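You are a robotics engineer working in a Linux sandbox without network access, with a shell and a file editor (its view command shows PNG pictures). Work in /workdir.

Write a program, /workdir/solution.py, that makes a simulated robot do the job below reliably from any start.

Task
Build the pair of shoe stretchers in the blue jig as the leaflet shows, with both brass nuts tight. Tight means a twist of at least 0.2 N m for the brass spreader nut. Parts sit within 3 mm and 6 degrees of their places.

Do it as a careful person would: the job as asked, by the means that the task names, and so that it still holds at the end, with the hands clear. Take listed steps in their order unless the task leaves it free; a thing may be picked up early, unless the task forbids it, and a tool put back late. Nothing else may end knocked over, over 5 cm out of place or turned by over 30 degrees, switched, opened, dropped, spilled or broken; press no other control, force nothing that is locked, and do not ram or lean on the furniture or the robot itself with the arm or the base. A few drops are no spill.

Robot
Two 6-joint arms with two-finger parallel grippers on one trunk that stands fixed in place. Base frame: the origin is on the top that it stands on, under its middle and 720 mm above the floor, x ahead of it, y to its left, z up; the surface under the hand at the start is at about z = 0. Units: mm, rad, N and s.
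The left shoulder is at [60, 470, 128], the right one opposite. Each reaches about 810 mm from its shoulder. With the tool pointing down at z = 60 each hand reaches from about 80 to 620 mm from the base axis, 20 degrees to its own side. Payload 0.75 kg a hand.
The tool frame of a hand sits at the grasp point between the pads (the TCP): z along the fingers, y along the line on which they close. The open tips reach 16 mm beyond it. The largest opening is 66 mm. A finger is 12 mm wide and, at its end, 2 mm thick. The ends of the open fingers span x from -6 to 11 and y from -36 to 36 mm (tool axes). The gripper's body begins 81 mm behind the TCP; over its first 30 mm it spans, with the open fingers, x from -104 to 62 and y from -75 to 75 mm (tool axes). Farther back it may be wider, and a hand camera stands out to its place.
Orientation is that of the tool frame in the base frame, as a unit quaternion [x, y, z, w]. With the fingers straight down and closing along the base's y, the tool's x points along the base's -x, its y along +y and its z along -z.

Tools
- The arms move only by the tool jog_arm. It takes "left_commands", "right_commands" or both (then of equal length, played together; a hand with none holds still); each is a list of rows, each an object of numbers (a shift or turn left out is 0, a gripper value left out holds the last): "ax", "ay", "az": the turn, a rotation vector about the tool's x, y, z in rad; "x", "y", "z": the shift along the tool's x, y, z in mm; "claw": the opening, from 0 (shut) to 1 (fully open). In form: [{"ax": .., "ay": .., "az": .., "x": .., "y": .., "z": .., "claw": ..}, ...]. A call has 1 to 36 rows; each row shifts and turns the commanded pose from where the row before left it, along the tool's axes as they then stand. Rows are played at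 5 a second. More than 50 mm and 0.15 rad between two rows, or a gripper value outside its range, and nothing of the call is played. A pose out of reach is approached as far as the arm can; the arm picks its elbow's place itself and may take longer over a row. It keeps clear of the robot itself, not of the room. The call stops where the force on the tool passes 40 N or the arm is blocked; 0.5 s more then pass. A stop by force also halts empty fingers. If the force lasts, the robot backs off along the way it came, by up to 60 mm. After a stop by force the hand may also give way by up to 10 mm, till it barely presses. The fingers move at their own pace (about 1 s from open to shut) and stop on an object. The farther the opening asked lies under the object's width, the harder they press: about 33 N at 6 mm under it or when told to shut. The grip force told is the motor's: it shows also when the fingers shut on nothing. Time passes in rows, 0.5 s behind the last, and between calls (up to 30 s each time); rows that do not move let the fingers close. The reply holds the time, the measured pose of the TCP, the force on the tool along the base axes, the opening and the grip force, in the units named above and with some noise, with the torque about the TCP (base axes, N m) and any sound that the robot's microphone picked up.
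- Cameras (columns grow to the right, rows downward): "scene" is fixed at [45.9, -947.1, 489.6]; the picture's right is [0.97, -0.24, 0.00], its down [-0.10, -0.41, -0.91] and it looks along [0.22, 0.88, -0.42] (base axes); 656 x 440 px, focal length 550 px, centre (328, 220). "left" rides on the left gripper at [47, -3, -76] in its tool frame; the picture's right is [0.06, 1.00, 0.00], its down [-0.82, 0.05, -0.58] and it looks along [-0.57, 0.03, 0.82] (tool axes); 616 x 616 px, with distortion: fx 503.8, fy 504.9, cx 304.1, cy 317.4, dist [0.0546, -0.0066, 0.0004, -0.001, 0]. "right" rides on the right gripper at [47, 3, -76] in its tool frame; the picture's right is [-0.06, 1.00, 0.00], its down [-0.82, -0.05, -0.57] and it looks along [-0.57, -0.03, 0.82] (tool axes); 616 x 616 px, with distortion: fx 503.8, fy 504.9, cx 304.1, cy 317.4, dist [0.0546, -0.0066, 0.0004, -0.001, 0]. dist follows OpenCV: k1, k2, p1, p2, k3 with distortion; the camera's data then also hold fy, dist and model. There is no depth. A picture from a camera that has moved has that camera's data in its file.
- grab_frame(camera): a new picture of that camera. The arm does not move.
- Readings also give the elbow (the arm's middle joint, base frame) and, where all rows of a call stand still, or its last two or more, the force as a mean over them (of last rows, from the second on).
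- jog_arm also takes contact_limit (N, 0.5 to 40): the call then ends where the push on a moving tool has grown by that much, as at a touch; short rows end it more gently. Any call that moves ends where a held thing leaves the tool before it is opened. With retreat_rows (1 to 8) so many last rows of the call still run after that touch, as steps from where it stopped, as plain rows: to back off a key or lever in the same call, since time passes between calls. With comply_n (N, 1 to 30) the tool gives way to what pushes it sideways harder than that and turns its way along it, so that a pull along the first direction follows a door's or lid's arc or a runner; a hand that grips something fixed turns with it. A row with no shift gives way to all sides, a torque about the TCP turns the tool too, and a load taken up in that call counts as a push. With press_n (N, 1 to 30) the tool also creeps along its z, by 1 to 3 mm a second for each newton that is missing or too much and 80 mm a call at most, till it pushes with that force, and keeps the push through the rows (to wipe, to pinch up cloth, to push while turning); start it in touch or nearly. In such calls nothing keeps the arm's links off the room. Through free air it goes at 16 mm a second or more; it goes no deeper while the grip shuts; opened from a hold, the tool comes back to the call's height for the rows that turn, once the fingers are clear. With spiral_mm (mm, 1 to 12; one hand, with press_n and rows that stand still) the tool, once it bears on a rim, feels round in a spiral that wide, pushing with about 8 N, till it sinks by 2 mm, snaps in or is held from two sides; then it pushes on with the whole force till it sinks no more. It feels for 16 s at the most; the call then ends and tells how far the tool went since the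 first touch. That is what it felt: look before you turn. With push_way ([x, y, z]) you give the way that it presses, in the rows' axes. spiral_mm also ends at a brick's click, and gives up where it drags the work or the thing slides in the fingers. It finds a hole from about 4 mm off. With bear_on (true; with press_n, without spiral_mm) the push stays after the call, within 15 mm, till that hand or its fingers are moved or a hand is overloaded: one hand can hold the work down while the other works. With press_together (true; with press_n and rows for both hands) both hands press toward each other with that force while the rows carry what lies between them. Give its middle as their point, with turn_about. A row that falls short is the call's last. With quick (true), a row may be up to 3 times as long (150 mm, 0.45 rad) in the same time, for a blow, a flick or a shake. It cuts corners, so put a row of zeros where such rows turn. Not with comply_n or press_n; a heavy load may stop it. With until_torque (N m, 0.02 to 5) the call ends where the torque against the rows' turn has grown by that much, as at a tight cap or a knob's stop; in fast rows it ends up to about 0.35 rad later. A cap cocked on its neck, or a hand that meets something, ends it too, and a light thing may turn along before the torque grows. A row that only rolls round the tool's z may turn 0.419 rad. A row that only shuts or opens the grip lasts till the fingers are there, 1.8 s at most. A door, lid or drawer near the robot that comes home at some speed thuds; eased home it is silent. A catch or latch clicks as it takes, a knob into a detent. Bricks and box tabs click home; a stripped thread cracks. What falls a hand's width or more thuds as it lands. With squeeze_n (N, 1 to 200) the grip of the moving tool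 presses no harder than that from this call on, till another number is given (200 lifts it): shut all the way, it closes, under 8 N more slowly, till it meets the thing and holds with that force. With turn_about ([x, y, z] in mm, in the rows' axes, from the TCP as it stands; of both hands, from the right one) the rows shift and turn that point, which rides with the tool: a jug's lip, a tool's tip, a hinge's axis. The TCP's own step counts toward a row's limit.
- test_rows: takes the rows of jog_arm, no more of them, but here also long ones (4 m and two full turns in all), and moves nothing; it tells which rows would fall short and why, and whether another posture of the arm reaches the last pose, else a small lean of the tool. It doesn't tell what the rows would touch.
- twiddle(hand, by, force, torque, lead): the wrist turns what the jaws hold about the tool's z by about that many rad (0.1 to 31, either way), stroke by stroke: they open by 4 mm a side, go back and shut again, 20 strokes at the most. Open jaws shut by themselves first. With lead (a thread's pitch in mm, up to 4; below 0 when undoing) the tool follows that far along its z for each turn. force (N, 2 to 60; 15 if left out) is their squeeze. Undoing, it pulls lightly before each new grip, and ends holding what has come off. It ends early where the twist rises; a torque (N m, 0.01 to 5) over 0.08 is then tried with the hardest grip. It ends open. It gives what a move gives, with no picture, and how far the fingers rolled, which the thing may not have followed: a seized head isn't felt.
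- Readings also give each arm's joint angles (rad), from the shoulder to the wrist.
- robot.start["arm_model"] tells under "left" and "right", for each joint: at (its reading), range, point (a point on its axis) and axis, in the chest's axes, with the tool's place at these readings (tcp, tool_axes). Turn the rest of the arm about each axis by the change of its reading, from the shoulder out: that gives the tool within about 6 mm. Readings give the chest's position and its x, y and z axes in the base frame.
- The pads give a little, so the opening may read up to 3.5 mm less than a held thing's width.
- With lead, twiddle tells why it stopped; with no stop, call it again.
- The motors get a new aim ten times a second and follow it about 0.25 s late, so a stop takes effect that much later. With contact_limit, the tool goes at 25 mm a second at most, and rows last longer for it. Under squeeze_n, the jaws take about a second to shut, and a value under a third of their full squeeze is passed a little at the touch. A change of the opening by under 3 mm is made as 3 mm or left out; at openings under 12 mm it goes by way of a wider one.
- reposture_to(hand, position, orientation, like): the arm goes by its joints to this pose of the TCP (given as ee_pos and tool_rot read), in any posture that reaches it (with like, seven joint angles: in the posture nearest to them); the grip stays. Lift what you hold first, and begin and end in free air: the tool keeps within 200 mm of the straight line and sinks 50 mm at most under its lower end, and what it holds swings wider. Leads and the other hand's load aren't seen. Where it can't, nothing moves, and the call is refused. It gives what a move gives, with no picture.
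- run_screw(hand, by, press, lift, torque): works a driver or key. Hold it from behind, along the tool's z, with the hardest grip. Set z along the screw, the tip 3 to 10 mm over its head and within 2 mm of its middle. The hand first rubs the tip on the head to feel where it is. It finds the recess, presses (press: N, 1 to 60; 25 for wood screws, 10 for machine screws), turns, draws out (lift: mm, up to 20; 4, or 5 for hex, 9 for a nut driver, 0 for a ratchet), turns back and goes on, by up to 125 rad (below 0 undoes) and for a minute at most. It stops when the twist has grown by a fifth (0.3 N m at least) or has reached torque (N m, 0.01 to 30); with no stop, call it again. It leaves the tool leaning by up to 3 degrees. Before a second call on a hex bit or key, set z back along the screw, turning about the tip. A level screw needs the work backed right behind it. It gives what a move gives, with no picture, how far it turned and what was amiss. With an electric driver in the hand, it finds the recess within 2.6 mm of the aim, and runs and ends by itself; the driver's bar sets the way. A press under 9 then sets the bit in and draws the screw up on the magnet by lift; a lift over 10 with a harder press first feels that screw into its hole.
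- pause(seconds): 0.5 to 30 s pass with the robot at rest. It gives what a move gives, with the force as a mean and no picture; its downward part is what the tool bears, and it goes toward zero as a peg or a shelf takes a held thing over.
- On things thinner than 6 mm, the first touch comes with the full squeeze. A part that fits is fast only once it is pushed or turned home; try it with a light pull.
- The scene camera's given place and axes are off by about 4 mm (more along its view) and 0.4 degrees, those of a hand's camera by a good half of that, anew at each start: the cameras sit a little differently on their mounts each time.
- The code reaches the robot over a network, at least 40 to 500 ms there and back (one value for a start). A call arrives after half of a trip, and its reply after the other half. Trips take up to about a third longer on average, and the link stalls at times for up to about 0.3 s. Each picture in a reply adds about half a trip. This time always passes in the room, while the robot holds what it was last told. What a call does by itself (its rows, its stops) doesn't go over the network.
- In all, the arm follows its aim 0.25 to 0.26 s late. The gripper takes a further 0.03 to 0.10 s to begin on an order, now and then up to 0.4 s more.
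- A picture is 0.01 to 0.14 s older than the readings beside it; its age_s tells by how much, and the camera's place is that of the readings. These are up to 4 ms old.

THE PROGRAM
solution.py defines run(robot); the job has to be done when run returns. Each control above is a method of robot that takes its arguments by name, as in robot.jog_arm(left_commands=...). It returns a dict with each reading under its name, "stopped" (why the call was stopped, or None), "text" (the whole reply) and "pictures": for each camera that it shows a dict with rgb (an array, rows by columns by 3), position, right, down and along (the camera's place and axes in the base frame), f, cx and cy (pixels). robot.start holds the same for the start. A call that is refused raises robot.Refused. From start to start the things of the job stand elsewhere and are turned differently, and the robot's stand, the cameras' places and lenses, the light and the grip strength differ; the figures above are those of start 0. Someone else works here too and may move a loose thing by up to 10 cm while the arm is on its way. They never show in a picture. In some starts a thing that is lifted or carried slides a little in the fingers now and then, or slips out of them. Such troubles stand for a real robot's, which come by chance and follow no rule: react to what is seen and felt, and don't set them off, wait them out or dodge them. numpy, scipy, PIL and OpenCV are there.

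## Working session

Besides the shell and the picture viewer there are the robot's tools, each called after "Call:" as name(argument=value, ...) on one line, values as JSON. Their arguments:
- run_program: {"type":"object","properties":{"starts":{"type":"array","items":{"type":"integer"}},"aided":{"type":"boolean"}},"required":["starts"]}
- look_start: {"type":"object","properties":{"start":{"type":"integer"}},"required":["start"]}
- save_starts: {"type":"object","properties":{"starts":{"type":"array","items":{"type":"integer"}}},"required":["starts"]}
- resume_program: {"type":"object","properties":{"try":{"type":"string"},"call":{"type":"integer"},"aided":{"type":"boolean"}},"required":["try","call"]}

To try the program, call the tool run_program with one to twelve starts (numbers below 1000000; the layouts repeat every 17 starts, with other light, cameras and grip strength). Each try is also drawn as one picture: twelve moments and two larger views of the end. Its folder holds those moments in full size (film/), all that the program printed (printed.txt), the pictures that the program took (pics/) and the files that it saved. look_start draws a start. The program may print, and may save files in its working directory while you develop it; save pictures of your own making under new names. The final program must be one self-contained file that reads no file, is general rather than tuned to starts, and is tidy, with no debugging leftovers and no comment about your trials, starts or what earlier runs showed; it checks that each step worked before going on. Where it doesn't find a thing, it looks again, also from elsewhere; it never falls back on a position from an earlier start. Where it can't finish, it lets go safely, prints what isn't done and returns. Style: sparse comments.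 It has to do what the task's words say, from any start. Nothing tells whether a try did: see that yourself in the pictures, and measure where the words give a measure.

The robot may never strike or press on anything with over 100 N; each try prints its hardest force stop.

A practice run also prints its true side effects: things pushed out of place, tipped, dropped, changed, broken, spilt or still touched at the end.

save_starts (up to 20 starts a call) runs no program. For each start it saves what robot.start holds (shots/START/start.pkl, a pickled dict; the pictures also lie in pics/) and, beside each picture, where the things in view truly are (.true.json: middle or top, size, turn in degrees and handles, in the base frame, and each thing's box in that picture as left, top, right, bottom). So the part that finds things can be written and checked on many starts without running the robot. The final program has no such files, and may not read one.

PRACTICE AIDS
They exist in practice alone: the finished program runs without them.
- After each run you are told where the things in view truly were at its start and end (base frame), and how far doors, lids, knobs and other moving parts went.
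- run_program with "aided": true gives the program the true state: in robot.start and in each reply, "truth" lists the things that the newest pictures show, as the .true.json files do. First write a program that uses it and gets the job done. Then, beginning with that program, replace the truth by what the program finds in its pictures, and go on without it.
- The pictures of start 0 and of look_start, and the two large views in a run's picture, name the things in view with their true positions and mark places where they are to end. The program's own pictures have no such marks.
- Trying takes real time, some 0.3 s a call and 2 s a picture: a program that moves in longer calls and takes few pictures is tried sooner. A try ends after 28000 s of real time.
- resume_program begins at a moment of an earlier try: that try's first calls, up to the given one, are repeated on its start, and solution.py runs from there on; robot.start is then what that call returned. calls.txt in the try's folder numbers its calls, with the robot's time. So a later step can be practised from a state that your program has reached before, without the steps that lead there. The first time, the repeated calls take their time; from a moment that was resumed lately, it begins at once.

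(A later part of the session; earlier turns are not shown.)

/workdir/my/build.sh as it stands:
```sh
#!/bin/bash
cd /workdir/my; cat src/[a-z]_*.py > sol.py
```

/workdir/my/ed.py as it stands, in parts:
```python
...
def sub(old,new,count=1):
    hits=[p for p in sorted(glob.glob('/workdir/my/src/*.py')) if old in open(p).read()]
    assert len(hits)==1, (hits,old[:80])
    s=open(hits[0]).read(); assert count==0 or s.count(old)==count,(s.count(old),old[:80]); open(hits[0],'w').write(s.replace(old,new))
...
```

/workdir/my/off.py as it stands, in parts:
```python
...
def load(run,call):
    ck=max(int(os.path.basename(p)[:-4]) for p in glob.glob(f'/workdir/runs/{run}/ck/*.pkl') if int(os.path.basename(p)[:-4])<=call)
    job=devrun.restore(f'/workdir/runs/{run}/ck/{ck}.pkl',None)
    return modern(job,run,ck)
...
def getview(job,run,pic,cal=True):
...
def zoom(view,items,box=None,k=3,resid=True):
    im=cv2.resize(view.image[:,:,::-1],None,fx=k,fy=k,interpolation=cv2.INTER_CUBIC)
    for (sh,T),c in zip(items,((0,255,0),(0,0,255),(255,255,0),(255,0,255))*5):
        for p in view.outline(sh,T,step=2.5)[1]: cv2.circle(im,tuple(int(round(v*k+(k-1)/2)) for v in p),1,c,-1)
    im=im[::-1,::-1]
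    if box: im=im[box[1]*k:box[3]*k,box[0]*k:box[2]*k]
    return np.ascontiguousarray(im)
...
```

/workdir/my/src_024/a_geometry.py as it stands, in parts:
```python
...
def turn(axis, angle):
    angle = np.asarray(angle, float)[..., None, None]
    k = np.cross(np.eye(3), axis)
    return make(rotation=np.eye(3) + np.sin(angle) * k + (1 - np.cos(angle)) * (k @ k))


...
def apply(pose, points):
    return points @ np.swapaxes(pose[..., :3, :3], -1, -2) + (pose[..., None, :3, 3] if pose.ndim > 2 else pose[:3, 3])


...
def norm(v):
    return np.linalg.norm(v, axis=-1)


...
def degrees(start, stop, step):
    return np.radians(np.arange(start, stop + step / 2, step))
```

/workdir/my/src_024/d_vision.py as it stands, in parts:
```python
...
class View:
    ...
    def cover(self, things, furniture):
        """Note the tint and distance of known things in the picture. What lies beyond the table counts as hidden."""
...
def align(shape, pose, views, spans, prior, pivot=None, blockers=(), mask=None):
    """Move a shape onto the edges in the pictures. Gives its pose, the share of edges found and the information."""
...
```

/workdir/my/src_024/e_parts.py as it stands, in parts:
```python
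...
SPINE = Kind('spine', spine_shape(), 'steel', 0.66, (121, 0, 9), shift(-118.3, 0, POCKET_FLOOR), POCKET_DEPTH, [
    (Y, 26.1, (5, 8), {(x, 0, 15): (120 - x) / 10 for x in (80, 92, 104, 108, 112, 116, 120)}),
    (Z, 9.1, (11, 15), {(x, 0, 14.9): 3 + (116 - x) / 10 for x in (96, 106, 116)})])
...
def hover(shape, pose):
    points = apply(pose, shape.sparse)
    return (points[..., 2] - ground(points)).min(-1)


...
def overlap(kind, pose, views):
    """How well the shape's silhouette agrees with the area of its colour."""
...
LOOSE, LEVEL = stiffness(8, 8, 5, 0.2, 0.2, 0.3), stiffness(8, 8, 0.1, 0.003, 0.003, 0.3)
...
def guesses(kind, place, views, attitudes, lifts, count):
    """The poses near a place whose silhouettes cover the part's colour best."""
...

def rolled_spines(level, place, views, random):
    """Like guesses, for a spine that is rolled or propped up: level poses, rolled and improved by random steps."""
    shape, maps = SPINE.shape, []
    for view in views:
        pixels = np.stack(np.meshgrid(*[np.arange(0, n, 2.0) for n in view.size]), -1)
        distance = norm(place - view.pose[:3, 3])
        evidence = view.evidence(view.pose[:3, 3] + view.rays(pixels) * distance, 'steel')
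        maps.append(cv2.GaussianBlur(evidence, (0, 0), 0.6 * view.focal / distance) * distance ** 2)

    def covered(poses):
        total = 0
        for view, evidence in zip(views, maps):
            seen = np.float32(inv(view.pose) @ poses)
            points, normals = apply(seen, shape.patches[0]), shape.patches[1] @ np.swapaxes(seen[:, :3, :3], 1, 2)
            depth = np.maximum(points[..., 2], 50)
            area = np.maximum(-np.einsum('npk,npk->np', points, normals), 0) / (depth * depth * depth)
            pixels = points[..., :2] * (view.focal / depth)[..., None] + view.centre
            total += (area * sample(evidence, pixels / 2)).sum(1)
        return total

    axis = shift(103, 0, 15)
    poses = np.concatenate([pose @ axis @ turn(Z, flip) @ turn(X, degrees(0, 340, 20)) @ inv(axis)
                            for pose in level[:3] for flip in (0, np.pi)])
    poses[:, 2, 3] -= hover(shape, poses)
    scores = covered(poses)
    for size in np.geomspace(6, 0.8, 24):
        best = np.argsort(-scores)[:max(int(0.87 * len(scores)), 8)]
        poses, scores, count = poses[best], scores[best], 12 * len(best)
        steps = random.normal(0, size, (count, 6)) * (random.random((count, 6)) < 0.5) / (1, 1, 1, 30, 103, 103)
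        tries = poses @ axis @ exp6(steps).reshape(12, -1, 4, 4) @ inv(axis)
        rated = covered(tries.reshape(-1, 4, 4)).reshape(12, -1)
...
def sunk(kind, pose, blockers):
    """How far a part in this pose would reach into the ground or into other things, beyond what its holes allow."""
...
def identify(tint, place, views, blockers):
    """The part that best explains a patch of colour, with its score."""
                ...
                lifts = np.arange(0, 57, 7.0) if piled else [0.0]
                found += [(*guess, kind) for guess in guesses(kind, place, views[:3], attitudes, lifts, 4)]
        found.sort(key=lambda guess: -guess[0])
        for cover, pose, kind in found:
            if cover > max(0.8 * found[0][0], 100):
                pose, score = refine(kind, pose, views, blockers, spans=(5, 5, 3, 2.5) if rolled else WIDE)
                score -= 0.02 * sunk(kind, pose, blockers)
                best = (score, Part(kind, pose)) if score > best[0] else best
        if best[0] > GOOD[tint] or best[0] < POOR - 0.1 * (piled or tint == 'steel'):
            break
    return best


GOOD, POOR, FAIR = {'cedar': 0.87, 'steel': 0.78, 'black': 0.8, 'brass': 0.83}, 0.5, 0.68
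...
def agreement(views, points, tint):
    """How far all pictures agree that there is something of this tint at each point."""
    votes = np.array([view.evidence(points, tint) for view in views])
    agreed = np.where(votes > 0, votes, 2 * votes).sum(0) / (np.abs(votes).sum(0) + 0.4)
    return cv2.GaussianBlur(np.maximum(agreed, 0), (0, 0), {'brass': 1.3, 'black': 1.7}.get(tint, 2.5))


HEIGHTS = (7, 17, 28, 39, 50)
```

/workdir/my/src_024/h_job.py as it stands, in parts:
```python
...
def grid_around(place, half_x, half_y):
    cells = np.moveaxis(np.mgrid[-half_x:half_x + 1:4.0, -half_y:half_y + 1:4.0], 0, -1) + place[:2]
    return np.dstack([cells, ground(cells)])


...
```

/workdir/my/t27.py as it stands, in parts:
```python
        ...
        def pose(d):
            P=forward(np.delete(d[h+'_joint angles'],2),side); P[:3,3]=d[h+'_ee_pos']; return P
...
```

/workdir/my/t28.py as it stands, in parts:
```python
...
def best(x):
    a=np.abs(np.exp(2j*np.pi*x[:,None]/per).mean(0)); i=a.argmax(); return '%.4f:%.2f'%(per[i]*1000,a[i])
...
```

```bash
cd /workdir/my; cat > t50.py <<'E'
from off import *
run='025_start2008'
ims=[cv2.imread(f'/workdir/runs/{run}/tp/{p}.png')[::-1,::-1] for p in (50,51,52,53,54,55)]
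cv2.imwrite('o.png',np.vstack([np.hstack(ims[:3]),np.hstack(ims[3:])]))
E
python3 t50.py; cat src/d_vision.py
```

```text
# ---------------------------------------------------------------- pictures

TINTS = ('steel', 'cedar', 'black', 'brass')
CONTRASTS = {'cedar': ('steel', 'black'), 'black': ('cedar', 'brass'), 'brass': ('steel', 'cedar', 'black')}


@functools.lru_cache
def lens_maps(f, fy, cx, cy, distortion, size):
    given, ideal = (np.array([[f, 0, cx], [0, v, cy], [0, 0, 1]]) for v in (fy, f))
    return cv2.initUndistortRectifyMap(given, np.array(distortion, float), None, ideal, size, cv2.CV_32FC1)


def sample(image, pixels, method=cv2.INTER_LINEAR):
    pixels = pixels.astype(np.float32)
    return cv2.remap(image, pixels[..., 0], pixels[..., 1], method, borderMode=cv2.BORDER_REPLICATE)


class View:
    """A hand camera's picture, free of distortion, with the fingers masked out."""

    def __init__(self, arm, picture):
        self.focal, self.centre = picture['f'], np.array([picture['cx'], picture['cy']])
        self.size = picture['rgb'].shape[1::-1]
        maps = lens_maps(self.focal, picture['fy'], *self.centre, tuple(picture['dist']), self.size)
        self.image = cv2.GaussianBlur(cv2.remap(picture['rgb'], *maps, cv2.INTER_CUBIC), (0, 0), 0.7)
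        self.arm, self.told, self.opening, self.sighting = arm, camera_pose(picture), arm.opening, None
        self.update()

    def update(self):
        self.q = self.arm.joints_at(self.told)
        self.pose = self.arm.tool(self.q) @ self.arm.eye
        if self.sighting:
            _, camera, weight = self.sighting
            self.pose = self.pose @ exp6(VIEW_NOISE @ weight @ log6(inv(self.pose) @ camera))
        self.tool, self.screened = self.pose @ inv(self.arm.eye), (None, None)
        hidden = np.zeros(self.size[::-1], np.uint8)
        for finger in fingers(self.opening):
            cv2.fillConvexPoly(hidden, cv2.convexHull(self.project(apply(self.tool, finger)).astype(np.int32)), 1)
        doubt = np.sqrt(np.diag(self.arm.spread)[12:14].max())
        hidden = cv2.dilate(hidden, np.ones((int(9 + 10 * doubt),) * 2, np.uint8))
        self.free = np.pad(hidden[14:-14, 14:-14] == 0, 14)

    def project(self, points):
        local = (points - self.pose[:3, 3]) @ self.pose[:3, :3]
        return local[..., :2] / np.maximum(local[..., 2:], 5) * self.focal + self.centre

    def rays(self, pixels):
        flat = (pixels - self.centre) / self.focal
        return unit(np.concatenate([flat, np.ones_like(flat[..., :1])], -1)) @ self.pose[:3, :3].T

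    def on_plane(self, pixels, height):
        rays = self.rays(pixels)
        return self.pose[:3, 3] + rays * (height - self.pose[2, 3]) / np.minimum(rays[..., 2:], -0.05)

    def sees(self, points):
        cells = np.clip(np.round(self.project(points)), 0, np.array(self.size) - 1).astype(int)
        return self.free[cells[..., 1], cells[..., 0]] & ((points - self.pose[:3, 3]) @ self.pose[:3, 2] > 15)

    def blueness(self):
        light = np.log(self.image + np.float32(8))
        return cv2.GaussianBlur(light[..., 2] - light[..., 0], (0, 0), 1)

    def tones(self, points):
        """Redness, brightness and blueness where these points show."""
        light = np.log(sample(self.image, self.project(points)) + np.float32(4))
        return light - light[..., 1:2] * np.float32([1, 0, 1])

    def evidence(self, points, tint):
        """From -1 to 1, whether the points show in this tint; 0 where the picture cannot tell."""
        tones, behind = self.tones(points), sample(self.known, self.project(points), cv2.INTER_NEAREST)
        red, bright, blue = np.moveaxis(tones - self.arm.mat, -1, 0)
        glare = np.clip((tones[..., 1] + np.maximum(tones[..., 0], 0) - np.log(236)) / 0.04, 0, 1)
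        pale = np.minimum((blue + 0.11) / 0.04, (0.2 - red) / 0.04)
        grey = np.minimum(pale, (red - 0.035) / 0.02)
        white = np.where(behind, -1, np.minimum(pale, (bright - min(0.5, np.log(235) - self.arm.mat[1])) / 0.05))
        cedar = (red + 0.45 * blue - 0.185) / 0.04
        value = {'cedar': cedar, 'steel': np.maximum(grey, white),
                 'brass': np.maximum((-blue - 1.3 * red - 0.14) / 0.06, white),
                 'black': np.maximum(np.minimum(grey, (-0.15 - bright) / 0.1),
                                     np.minimum((-1.1 - bright) / 0.2, -cedar)),
                 'table': np.minimum(np.minimum(red - 0.12, -0.1 - blue) / 0.02, -cedar)}[tint]
        telling = self.shows(points) & np.isin(behind, [0] + [TINTS.index(t) + 1 for t in CONTRASTS.get(tint, ())])
        return (np.clip(value, -1 if tint == 'black' else glare - 1, 1) * telling).astype(np.float32)

    def cover(self, things, furniture):
        """Note the tint and distance of known things in the picture. What lies beyond the table counts as hidden."""
        eye, cells = self.pose[:3, 3], np.array(self.size) // 4
        if self.screened[0] is not furniture:
            pixels = np.stack(np.meshgrid(*[np.arange(3.5, n, 8) for n in self.size]), -1)
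            points = self.on_plane(pixels.reshape(-1, 2), 1)
            off = furniture.hides(eye, points) | (np.abs(points[:, :2]) > (370, TABLE_EDGE)).any(1)
            self.screened = furniture, cv2.resize(off.reshape(pixels.shape[:2]).astype(np.uint8), self.size)
        self.known, nearest = self.screened[1] * np.uint8(9), np.full(cells[::-1], 1e3, np.float32)
        for shape, pose in sorted(things, key=lambda thing: TINTS.index(thing[0].tint)):
            points = apply(pose, shape.surface)
            spots = (self.project(points) // 4).astype(int)
            inside = ((spots >= 0) & (spots < cells)).all(1) & ((points - eye) @ self.pose[:3, 2] > 5)
            if inside.any():
                np.minimum.at(nearest, tuple(spots[inside].T[::-1]), norm(points[inside] - eye).astype(np.float32))
                for corners in shape.corners:
                    outline = cv2.convexHull(self.project(apply(pose, corners)).astype(np.int32))
                    cv2.fillConvexPoly(self.known, outline, TINTS.index(shape.tint) + 1)
        self.known = cv2.dilate(self.known, np.ones((5, 5), np.uint8))
        nearest = cv2.resize(cv2.erode(nearest, np.ones((5, 5))), self.size, interpolation=cv2.INTER_NEAREST)
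        self.clear = np.where(self.known == 0, 1e4, np.where(self.known == 9, 0, nearest)).astype(np.float32)

    def shows(self, points):
        """Whether the points lie in the picture with nothing known in front of them."""
        clear = sample(self.clear, self.project(points), cv2.INTER_NEAREST)
        return self.sees(points) & (norm(points - self.pose[:3, 3]) < clear)

    def outline(self, shape, pose, blockers=(), step=4):
        """Visible points on the shape's edges, with their pixels and the edges' outward normals."""
        eye, edges = apply(inv(pose), self.pose[:3, 3]), shape.edges
        toward = unit(eye - edges[:, :3])
        front, other = (toward * edges[:, 6:9]).sum(1), (toward * edges[:, 9:12]).sum(1)
        edges = edges[(front * other < 0) | (edges[:, 12] > 0) & (np.minimum(front, other) > 0.15)]
        ends = apply(pose, edges[:, :6].reshape(-1, 3))
        near = self.sees(ends).reshape(-1, 2).any(1)
        if not near.any():
            return np.zeros((0, 3)), np.zeros((0, 2)), np.zeros((0, 2))
        edges, (a, b) = edges[near], np.swapaxes(self.project(ends).reshape(-1, 2, 2)[near], 0, 1)
        length = norm(b - a) + 1e-9
        total = np.r_[0, np.cumsum(length)]
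        along = np.arange(step / 2, total[-1], step)
        i = np.searchsorted(total, along) - 1
        t = ((along - total[i]) / length[i])[:, None]
        local = edges[i, :3] * (1 - t) + edges[i, 3:6] * t
        points = apply(pose, local)
        pixels, normals = self.project(points), (b - a)[i][:, ::-1] * [1, -1] / length[i, None]
        outward = self.project(apply(pose, local + 0.2 * (edges[i, 6:9] + edges[i, 9:12]))) - pixels
        normals *= np.where((outward * normals).sum(1) < 0, -1, 1)[:, None]
        shown = self.unhidden(points, self.sees(points) & ~shape.hides(eye, local), blockers)
        return points[shown], pixels[shown], normals[shown]

    def unhidden(self, points, shown, blockers):
        for blocker, place in blockers:
            back = inv(place)
            origin, ray = apply(back, self.pose[:3, 3]), unit(points - self.pose[:3, 3]) @ place[:3, :3]
            close = shown & (norm(np.cross(blocker.middle - origin, ray)) < blocker.radius)
            if close.any():
                shown[close] = ~blocker.hides(origin, apply(back, points[close]))
        return shown

    def nearest_edges(self, pixels, normals, span, mask=None):
        """Offsets along the normals to the likeliest edge, and how distinct each is."""
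        reach = np.arange(-int(span) - 2, int(span) + 3.0)
        line = pixels[:, None] + normals[:, None] * reach[:, None]
        aside = normals[:, None, ::-1] * [1.2, -1.2]
        profile = sum(sample(self.image if mask is None else mask, line + k * aside) / 3 for k in (-1, 0, 1))
        slope = (profile[:, 2:] - profile[:, :-2]) / 2
        slope = norm(slope) if mask is None else np.maximum(-slope, 0)
        peaks = (slope[:, 1:-1] >= slope[:, :-2]) & (slope[:, 1:-1] > slope[:, 2:])
        k = (peaks * np.sqrt(slope[:, 1:-1]) * np.exp(-1.5 * (reach[2:-2] / span) ** 2)).argmax(1)
        rows = np.arange(len(k))
        before, top, after = (slope[rows, k + i] for i in range(3))
        weight = peaks[rows, k] * np.clip(top / 3 - 0.4, 0, 1)
        offset = reach[k + 2] + 0.5 * (before - after) / np.minimum(before - 2 * top + after, -1e-6)
        return np.where(weight > 0, offset, 0), weight

    def contour(self, shape, pose, others):
        """For many poses near a given one, how well the shape's edges lie on edges in the picture."""
        points, _, normals = self.outline(shape, pose, step=14)
        dy, dx = np.gradient(cv2.GaussianBlur(np.sqrt(self.image.astype(np.float32)), (0, 0), 2), axis=(0, 1))
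        ways = np.round(np.arctan2(normals[:, 1], normals[:, 0]) / np.pi * 12) % 12
        seen, total = np.float32(inv(self.pose) @ others @ inv(pose)), np.zeros(len(others))
        for way in np.unique(ways):
            edges = np.tanh(4 * norm(dx * np.cos(way * np.pi / 12) + dy * np.sin(way * np.pi / 12)), dtype=np.float32)
            local = apply(seen, np.float32(points[ways == way]))
            pixels = local[..., :2] * (self.focal / np.maximum(local[..., 2:], 5)) + self.centre
            total += sample((edges - cv2.GaussianBlur(edges, (0, 0), 12)) * self.free, pixels).sum(1)
        return total

    def nearest_holes(self, shape, pose, span):
        """The shape's open holes, the pixel offsets to the likeliest dark spot near each, and how distinct that is."""
        for middle, normal, radius in shape.holes:
            point = apply(pose, middle)
            toward = self.pose[:3, 3] - point
            if unit(toward) @ pose[:3, :3] @ normal > 0.5 and self.sees(point + at(ring(0, 0, radius, 4), 0)).all():
                cell = radius * self.focal / norm(toward) / 4
                half = int(min(span / cell, 16))
                offsets = np.moveaxis(np.mgrid[-half - 12:half + 13, -half - 12:half + 13], 0, -1) * cell
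                light = np.log(sample(self.image, self.project(point) + offsets)[..., 0] + np.float32(8))
                darkness = (cv2.GaussianBlur(light, (0, 0), 5) - cv2.GaussianBlur(light, (0, 0), 2.2))[12:-12, 12:-12]
                offsets = offsets[12:-12, 12:-12]
                nearness = np.exp(-0.7 * (norm(offsets) / span) ** 2)
                best = np.unravel_index((darkness * nearness).argmax(), darkness.shape)
                yield point, offsets[best], np.clip(darkness[best] / 0.15 - 1, 0, 1)

    def pull(self, points, normals):
        """How far each point's pixel moves along its normal when the point moves."""
        local = (points - self.pose[:3, 3]) @ self.pose[:3, :3]
        depth = local[:, 2:]
        return np.c_[normals, -(normals * local[:, :2]).sum(1, keepdims=True) / depth] * self.focal / depth \
            @ self.pose[:3, :3].T


def align(shape, pose, views, spans, prior, pivot=None, blockers=(), mask=None):
    """Move a shape onto the edges in the pictures. Gives its pose, the share of edges found and the information."""
    pivot = make(apply(pose, shape.middle)) if pivot is None else pivot
    start, total = inv(pivot) @ pose, np.eye(4)
    for span in spans:
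        rows = []
        for view in views:
            points, pixels, normals = view.outline(shape, pose, blockers, 4 if span < 6 else 6)
            if len(points):
                offset, distinct = view.nearest_edges(pixels, normals, span, mask)
                found = np.c_[points, normals, offset, distinct, np.ones(len(points))]
                for point, offset, distinct in view.nearest_holes(shape, pose, 3 * span) if span > 4 else ():
                    found = np.vstack([found] + [[*point, *way, offset @ way, 150 * distinct, 4] for way in np.eye(2)])
                pull = view.pull(found[:, :3], found[:, 3:5]) @ pivot[:3, :3]
                rows.append(np.c_[pull, np.cross(apply(inv(pivot), found[:, :3]), pull), found[:, 5:]])
        if sum(map(len, rows)) < 12:
            return pose, 0.0, np.zeros((6, 6))
        rows = np.vstack(rows)
        jacobian, offset, distinct = rows[:, :6] / rows[:, 8:], rows[:, 6] / rows[:, 8], rows[:, 7]
        step, scale, gone = np.zeros(6), max(span / 2, 0.6), log6(total)
        for _ in range(6):
            weighted = jacobian.T * distinct / (1 + ((offset - jacobian @ step) / scale) ** 2) ** 2 / (2 * scale) ** 2
            information = weighted @ jacobian
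            step = np.linalg.solve(information + prior, weighted @ offset - prior @ gone)
            scale = max(scale * 0.75, span / 8, 0.6)
        total = exp6(step) @ total
        pose = pivot @ total @ start
    return pose, (distinct / (1 + (offset - jacobian @ step) ** 4)).mean(), information


def find_jig(view):
    """The pose of the blue rectangle that the picture shows, or None."""
    cells = np.stack(np.meshgrid(np.arange(20, 700, 4.0), np.arange(-400, 400, 4.0), indexing='ij'), -1)
    points = np.dstack([cells, np.full(cells.shape[:2], JIG_TOP)])
    seen = view.sees(points).astype(np.float32)
    blue = sample(view.blueness(), view.project(points)) * seen
    offsets = np.stack(np.meshgrid(*[np.arange(-216, 217, 4.0)] * 2, [0.0], indexing='ij'), -1)[:, :, 0]
    best = (0.12, None)
    for yaw in degrees(-30, 30, 3):
        beyond = (np.abs(apply(turn(Z, -yaw), offsets)[..., :2]) - JIG_RIM.max(0)).max(-1)
        inner, outer = (beyond < 0).astype(np.float32), ((beyond > 0) & (beyond < 30)).astype(np.float32)
        (a, count), (b, rim) = ([cv2.filter2D(m, -1, k, borderType=0) for m in (blue, seen)] for k in (inner, outer))
        contrast = (a / (count + 1) - b / (rim + 1)) * (count > 0.6 * inner.sum()) * (rim > 0.4 * outer.sum())
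        peak = np.unravel_index(contrast.argmax(), contrast.shape)
        if contrast[peak] > best[0]:
            best = (contrast[peak], shift(*cells[peak]) @ turn(Z, yaw))
    return best[1]


def calibrate(view, blockers):
    """Teach the arm what the bench's edges in this picture tell."""
    arm, pose = view.arm, np.eye(4)
    (spread,), (span,) = arm.doubt(*arm.camera_model(view.q[None]))
    prior = np.linalg.inv(spread * 4)
    if span > 12:
        blue, probes = view.blueness(), at(np.mgrid[-120:121:20, -240:241:20].reshape(2, -1).T, JIG_TOP)
        probes = probes[view.sees(probes)]
        on, off = np.abs(probes[:, 1]) < 90, np.abs(probes[:, 1]) > 120
        if min(on.sum(), off.sum()) < 12:
            return False
        values = sample(blue, view.project(probes)[None])[0]
        level = (np.percentile(values[on], 60) + np.percentile(values[off], 65)) / 2
        mask = cv2.GaussianBlur(np.clip((blue - level) * 800 + 50, 0, 100), (0, 0), 1)
        pose = align(JIG, pose, [view], np.geomspace(min(span, 60), 6, 6), prior, view.pose, blockers, mask)[0]
    pivot = view.pose
    pose, score, information = align(BENCH, pose, [view], (min(span, 5), 3, 2.5), prior, pivot, blockers)
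    if score < (0.75 if span > 8 else 0.55):
        return False
    arm.learn(view.told, inv(pose) @ pivot, information)
    view.sighting = arm.sightings[-1]
    view.update()
    probes = at(np.mgrid[-130:131:30, 125:400:30].reshape(2, -1).T * [1, arm.side], MAT)
    if view.sees(probes).any():
        arm.mat_tones.append(view.tones(probes[None])[0, view.sees(probes)])
        arm.mat = np.median(np.vstack(arm.mat_tones), 0)
    return True
```

View /workdir/my/o.png

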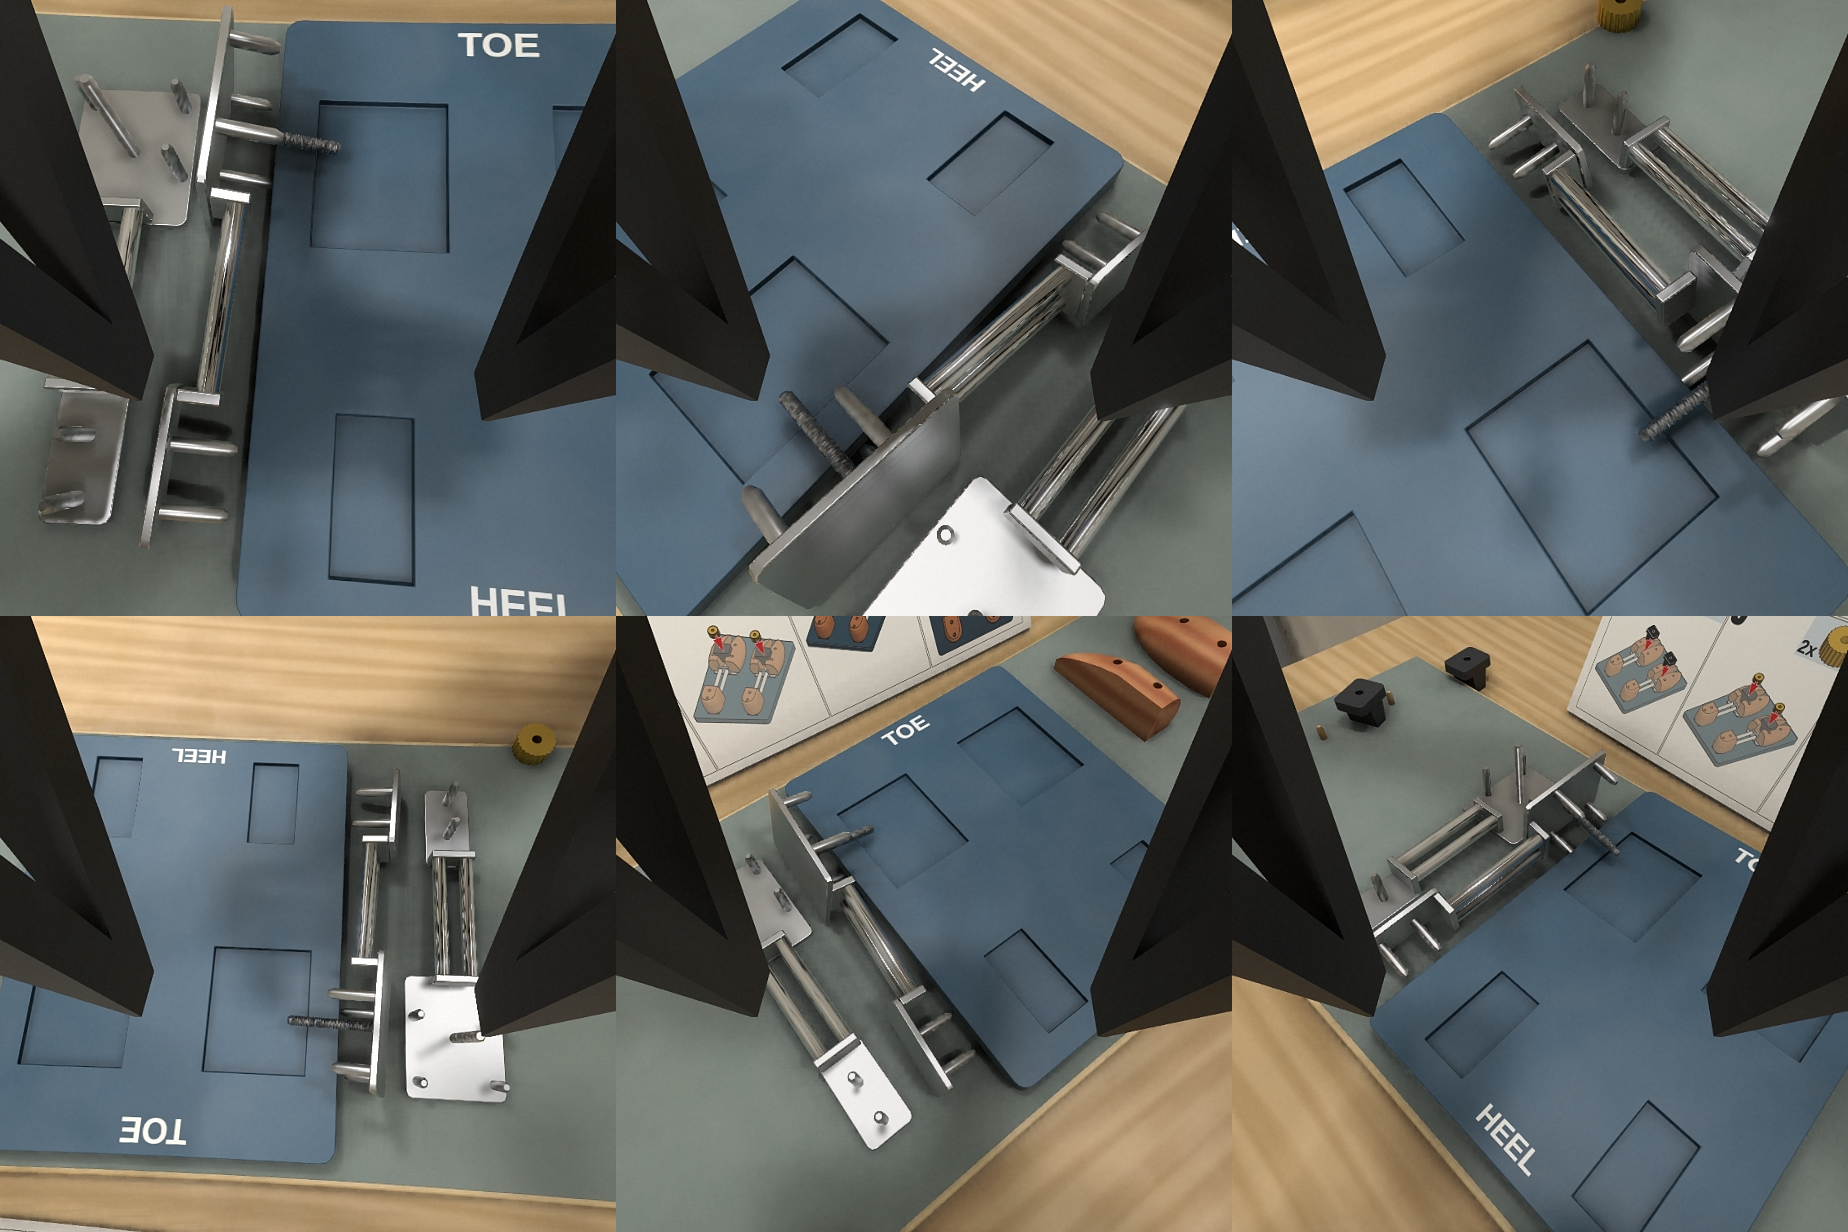

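```bash
cd /workdir/my; cat > t51.py <<'E'
from off import *
import time
run='025_start2008'
print(sorted(int(os.path.basename(p)[:-4]) for p in glob.glob(f'/workdir/runs/{run}/ck/*.pkl')))
job=load(run,130)
for pics in ((50,51,52),(53,54,55)):
    views=[getview(job,run,p) for p in pics]
    parts=[p for p in job.parts]
    print([(p.kind.name,p.place.round()) for p in parts if p.kind is SPINE])
    blockers=[(p.shape,p.pose) for p in parts]
    for v in views: v.cover(blockers,job.furniture)
    places=grid_around(np.array([-13,82,25.]),180,180)
    maps=np.array([agreement(views,places+Z*h,'steel')-h/500 for h in HEIGHTS])
    tried=np.zeros(places.shape[:2],bool)
    for k in range(3):
        level,*cell=np.unravel_index((maps*~tried).argmax(),maps.shape)
        place=places[tuple(cell)]+Z*HEIGHTS[level]
        t=time.time()
        score,part=identify('steel',place,views,blockers)
        print(place,maps[level,cell[0],cell[1]],score,part and (part.place.round(),part.pose[:3,:3].round(2).tolist()),time.time()-t)
        tried|=norm((places-place)[...,:2])<30
        if part and k==0: cv2.imwrite(f'o{pics[0]}.png',np.hstack([zoom(v,[(part.shape,part.pose)],k=1) for v in views]))
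E
python3 t51.py
```

```text
[101, 110, 212, 222, 235, 243, 256, 264, 284, 303, 319, 328, 342, 356, 376, 459, 539, 621, 704, 786]
[('spine', array([ -5., 175.,  40.]))]
[131. 130.  18.] 0.27991322 0.0 None 0.27921247482299805
[ 43. 122.  28.] 0.261792 0.0 None 0.24664616584777832
[-77. 130.  28.] 0.22563982 0.0 None 0.2473912239074707
[('spine', array([ -5., 175.,  40.]))]
[-25. 122.  28.] 0.2697879 0.0 None 0.24969172477722168
[-77. 126.  28.] 0.18006787 0.0 None 0.2634899616241455
[ 47. 122.  61.] 0.14180037 0.0 None 0.2569699287414551
```

```bash
cd /workdir/my; cp -r src src_025; cat ed.py; python3 - <<'E'
from ed import *
sub("""        if best[0] > GOOD[tint] or best[0] < POOR - 0.1 * (piled or tint == 'steel'):""","""        if best[0] > GOOD[tint] or best[0] < POOR - 0.1 * piled and tint != 'steel':""")
E
./build.sh; python3 t51.py
```

```text
import glob
def sub(old,new,count=1):
    hits=[p for p in sorted(glob.glob('/workdir/my/src/*.py')) if old in open(p).read()]
    assert len(hits)==1, (hits,old[:80])
    s=open(hits[0]).read(); assert count==0 or s.count(old)==count,(s.count(old),old[:80]); open(hits[0],'w').write(s.replace(old,new))
def between(a,b,new):
    hits=[p for p in sorted(glob.glob('/workdir/my/src/*.py')) if a in open(p).read()]
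    assert len(hits)==1,(hits,a)
    s=open(hits[0]).read(); assert s.count(a)==1,a; i=s.index(a); j=s.index(b,i+len(a)) if b else len(s); open(hits[0],'w').write(s[:i]+new+s[j:])
[101, 110, 212, 222, 235, 243, 256, 264, 284, 303, 319, 328, 342, 356, 376, 459, 539, 621, 704, 786]
[('spine', array([ -5., 175.,  40.]))]
[131. 130.  18.] 0.27991322 0.3364516142454919 (array([190.,  65.,  49.]), [[0.56, 0.53, 0.64], [-0.83, 0.3, 0.48], [0.07, -0.79, 0.61]]) 2.3053290843963623
[ 43. 122.  28.] 0.261792 0.35190537018567014 (array([ 29., 212.,  55.]), [[0.14, -0.26, -0.96], [0.98, 0.19, 0.1], [0.15, -0.95, 0.28]]) 2.6693217754364014
[-77. 130.  28.] 0.22563982 0.0 None 2.4084103107452393
[('spine', array([ -5., 175.,  40.]))]
[-25. 122.  28.] 0.2697879 0.0 None 2.3732049465179443
[-77. 126.  28.] 0.18006787 0.0 None 2.4419586658477783
[ 47. 122.  61.] 0.14180037 0.0 None 2.3479530811309814
```

```bash
cd /workdir/my; python3 - <<'E'
from ed import *
sub('''def rolled_spines(level, place, views, random):
    """Like guesses, for a spine that is rolled or propped up: level poses, rolled and improved by random steps."""
    shape, maps = SPINE.shape, []
''','''def rolled_spines(level, place, views, random):
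    """Like guesses, for a spine that is rolled or propped up: rough poses, rolled and improved by random steps."""
    shape, maps = SPINE.shape, []
    on_edge = np.concatenate([turn(Z, degrees(0, 355, 5)) @ turn(X, roll) for roll in degrees(-90, 90, 180)])
    rough = level[:3] + [pose for _, pose in guesses(SPINE, place, views, on_edge, [0.0], 2)]
''')
sub("for pose in level[:3] for flip in (0, np.pi)])","for pose in rough for flip in (0, np.pi)])")
E
./build.sh; python3 t51.py
```

```text
[101, 110, 212, 222, 235, 243, 256, 264, 284, 303, 319, 328, 342, 356, 376, 459, 539, 621, 704, 786]
[('spine', array([ -5., 175.,  40.]))]
[131. 130.  18.] 0.27991322 0.3520319296799427 (array([204.,  77.,  48.]), [[0.66, 0.53, 0.54], [-0.74, 0.35, 0.57], [0.11, -0.77, 0.62]]) 3.179877996444702
[ 43. 122.  28.] 0.261792 0.32110234577741004 (array([ 70., 206.,  27.]), [[0.25, 0.96, -0.13], [0.96, -0.23, 0.18], [0.14, -0.17, -0.98]]) 3.343824625015259
[-77. 130.  28.] 0.22563982 0.0 None 2.9783523082733154
[('spine', array([ -5., 175.,  40.]))]
[-25. 122.  28.] 0.2697879 0.434871061163961 (array([ -9., 107.,  35.]), [[0.99, -0.09, -0.05], [-0.07, -0.18, -0.98], [0.08, 0.98, -0.19]]) 3.0348615646362305
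[-77. 126.  28.] 0.18006787 0.4720557688290107 (array([ -8., 107.,  36.]), [[0.99, -0.12, -0.05], [-0.07, -0.17, -0.98], [0.11, 0.98, -0.18]]) 3.0279011726379395
[ 47. 122.  61.] 0.14180037 0.0 None 2.9432990550994873
```

```bash
cd /workdir/my; cat > t52.py <<'E'
from off import *
import time
run='025_start2008'
job=load(run,130)
views=[getview(job,run,p) for p in (50,51,52,53,54,55)]
blockers=[(p.shape,p.pose) for p in job.parts]
for v in views: v.cover(blockers,job.furniture)
score,part=identify('steel',np.array([-25,122,28.]),views[3:],blockers)
pose=part.pose
for k in range(3):
    for vs in (views[3:],views[:3],views):
        p,share,_=align(SPINE.shape,pose,vs,(8,5,5,3,2.5),LOOSE,None,blockers)
        print(len(vs),apply(p,SPINE.shape.middle).round(1),round(share,2),round(overlap(SPINE,p,vs),2),round(sunk(SPINE,p,blockers),1),round(hover(SPINE.shape,p),1))
    pose=p
ims=[zoom(v,[(part.shape,pose)],k=1) for v in views]
cv2.imwrite('o.png',np.vstack([np.hstack(ims[:3]),np.hstack(ims[3:])]))
E
python3 t52.py
```

```text
3 [ -8.2 106.9  31.8] 0.65 0.5 6.0 -10.0
3 [ -9.2 107.2  34.7] 0.45 0.53 4.1 -8.1
6 [ -9.1 107.2  34.7] 0.49 0.52 4.1 -8.1
3 [ -8.2 106.9  31.8] 0.66 0.5 6.0 -10.0
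3 [ -9.1 107.2  34.7] 0.45 0.54 4.1 -8.1
6 [ -9.1 107.2  34.7] 0.49 0.52 4.1 -8.1
3 [ -8.2 106.9  31.8] 0.65 0.5 6.0 -10.0
3 [ -9.1 107.2  34.7] 0.45 0.54 4.1 -8.1
6 [ -9.1 107.2  34.7] 0.49 0.52 4.1 -8.1
```

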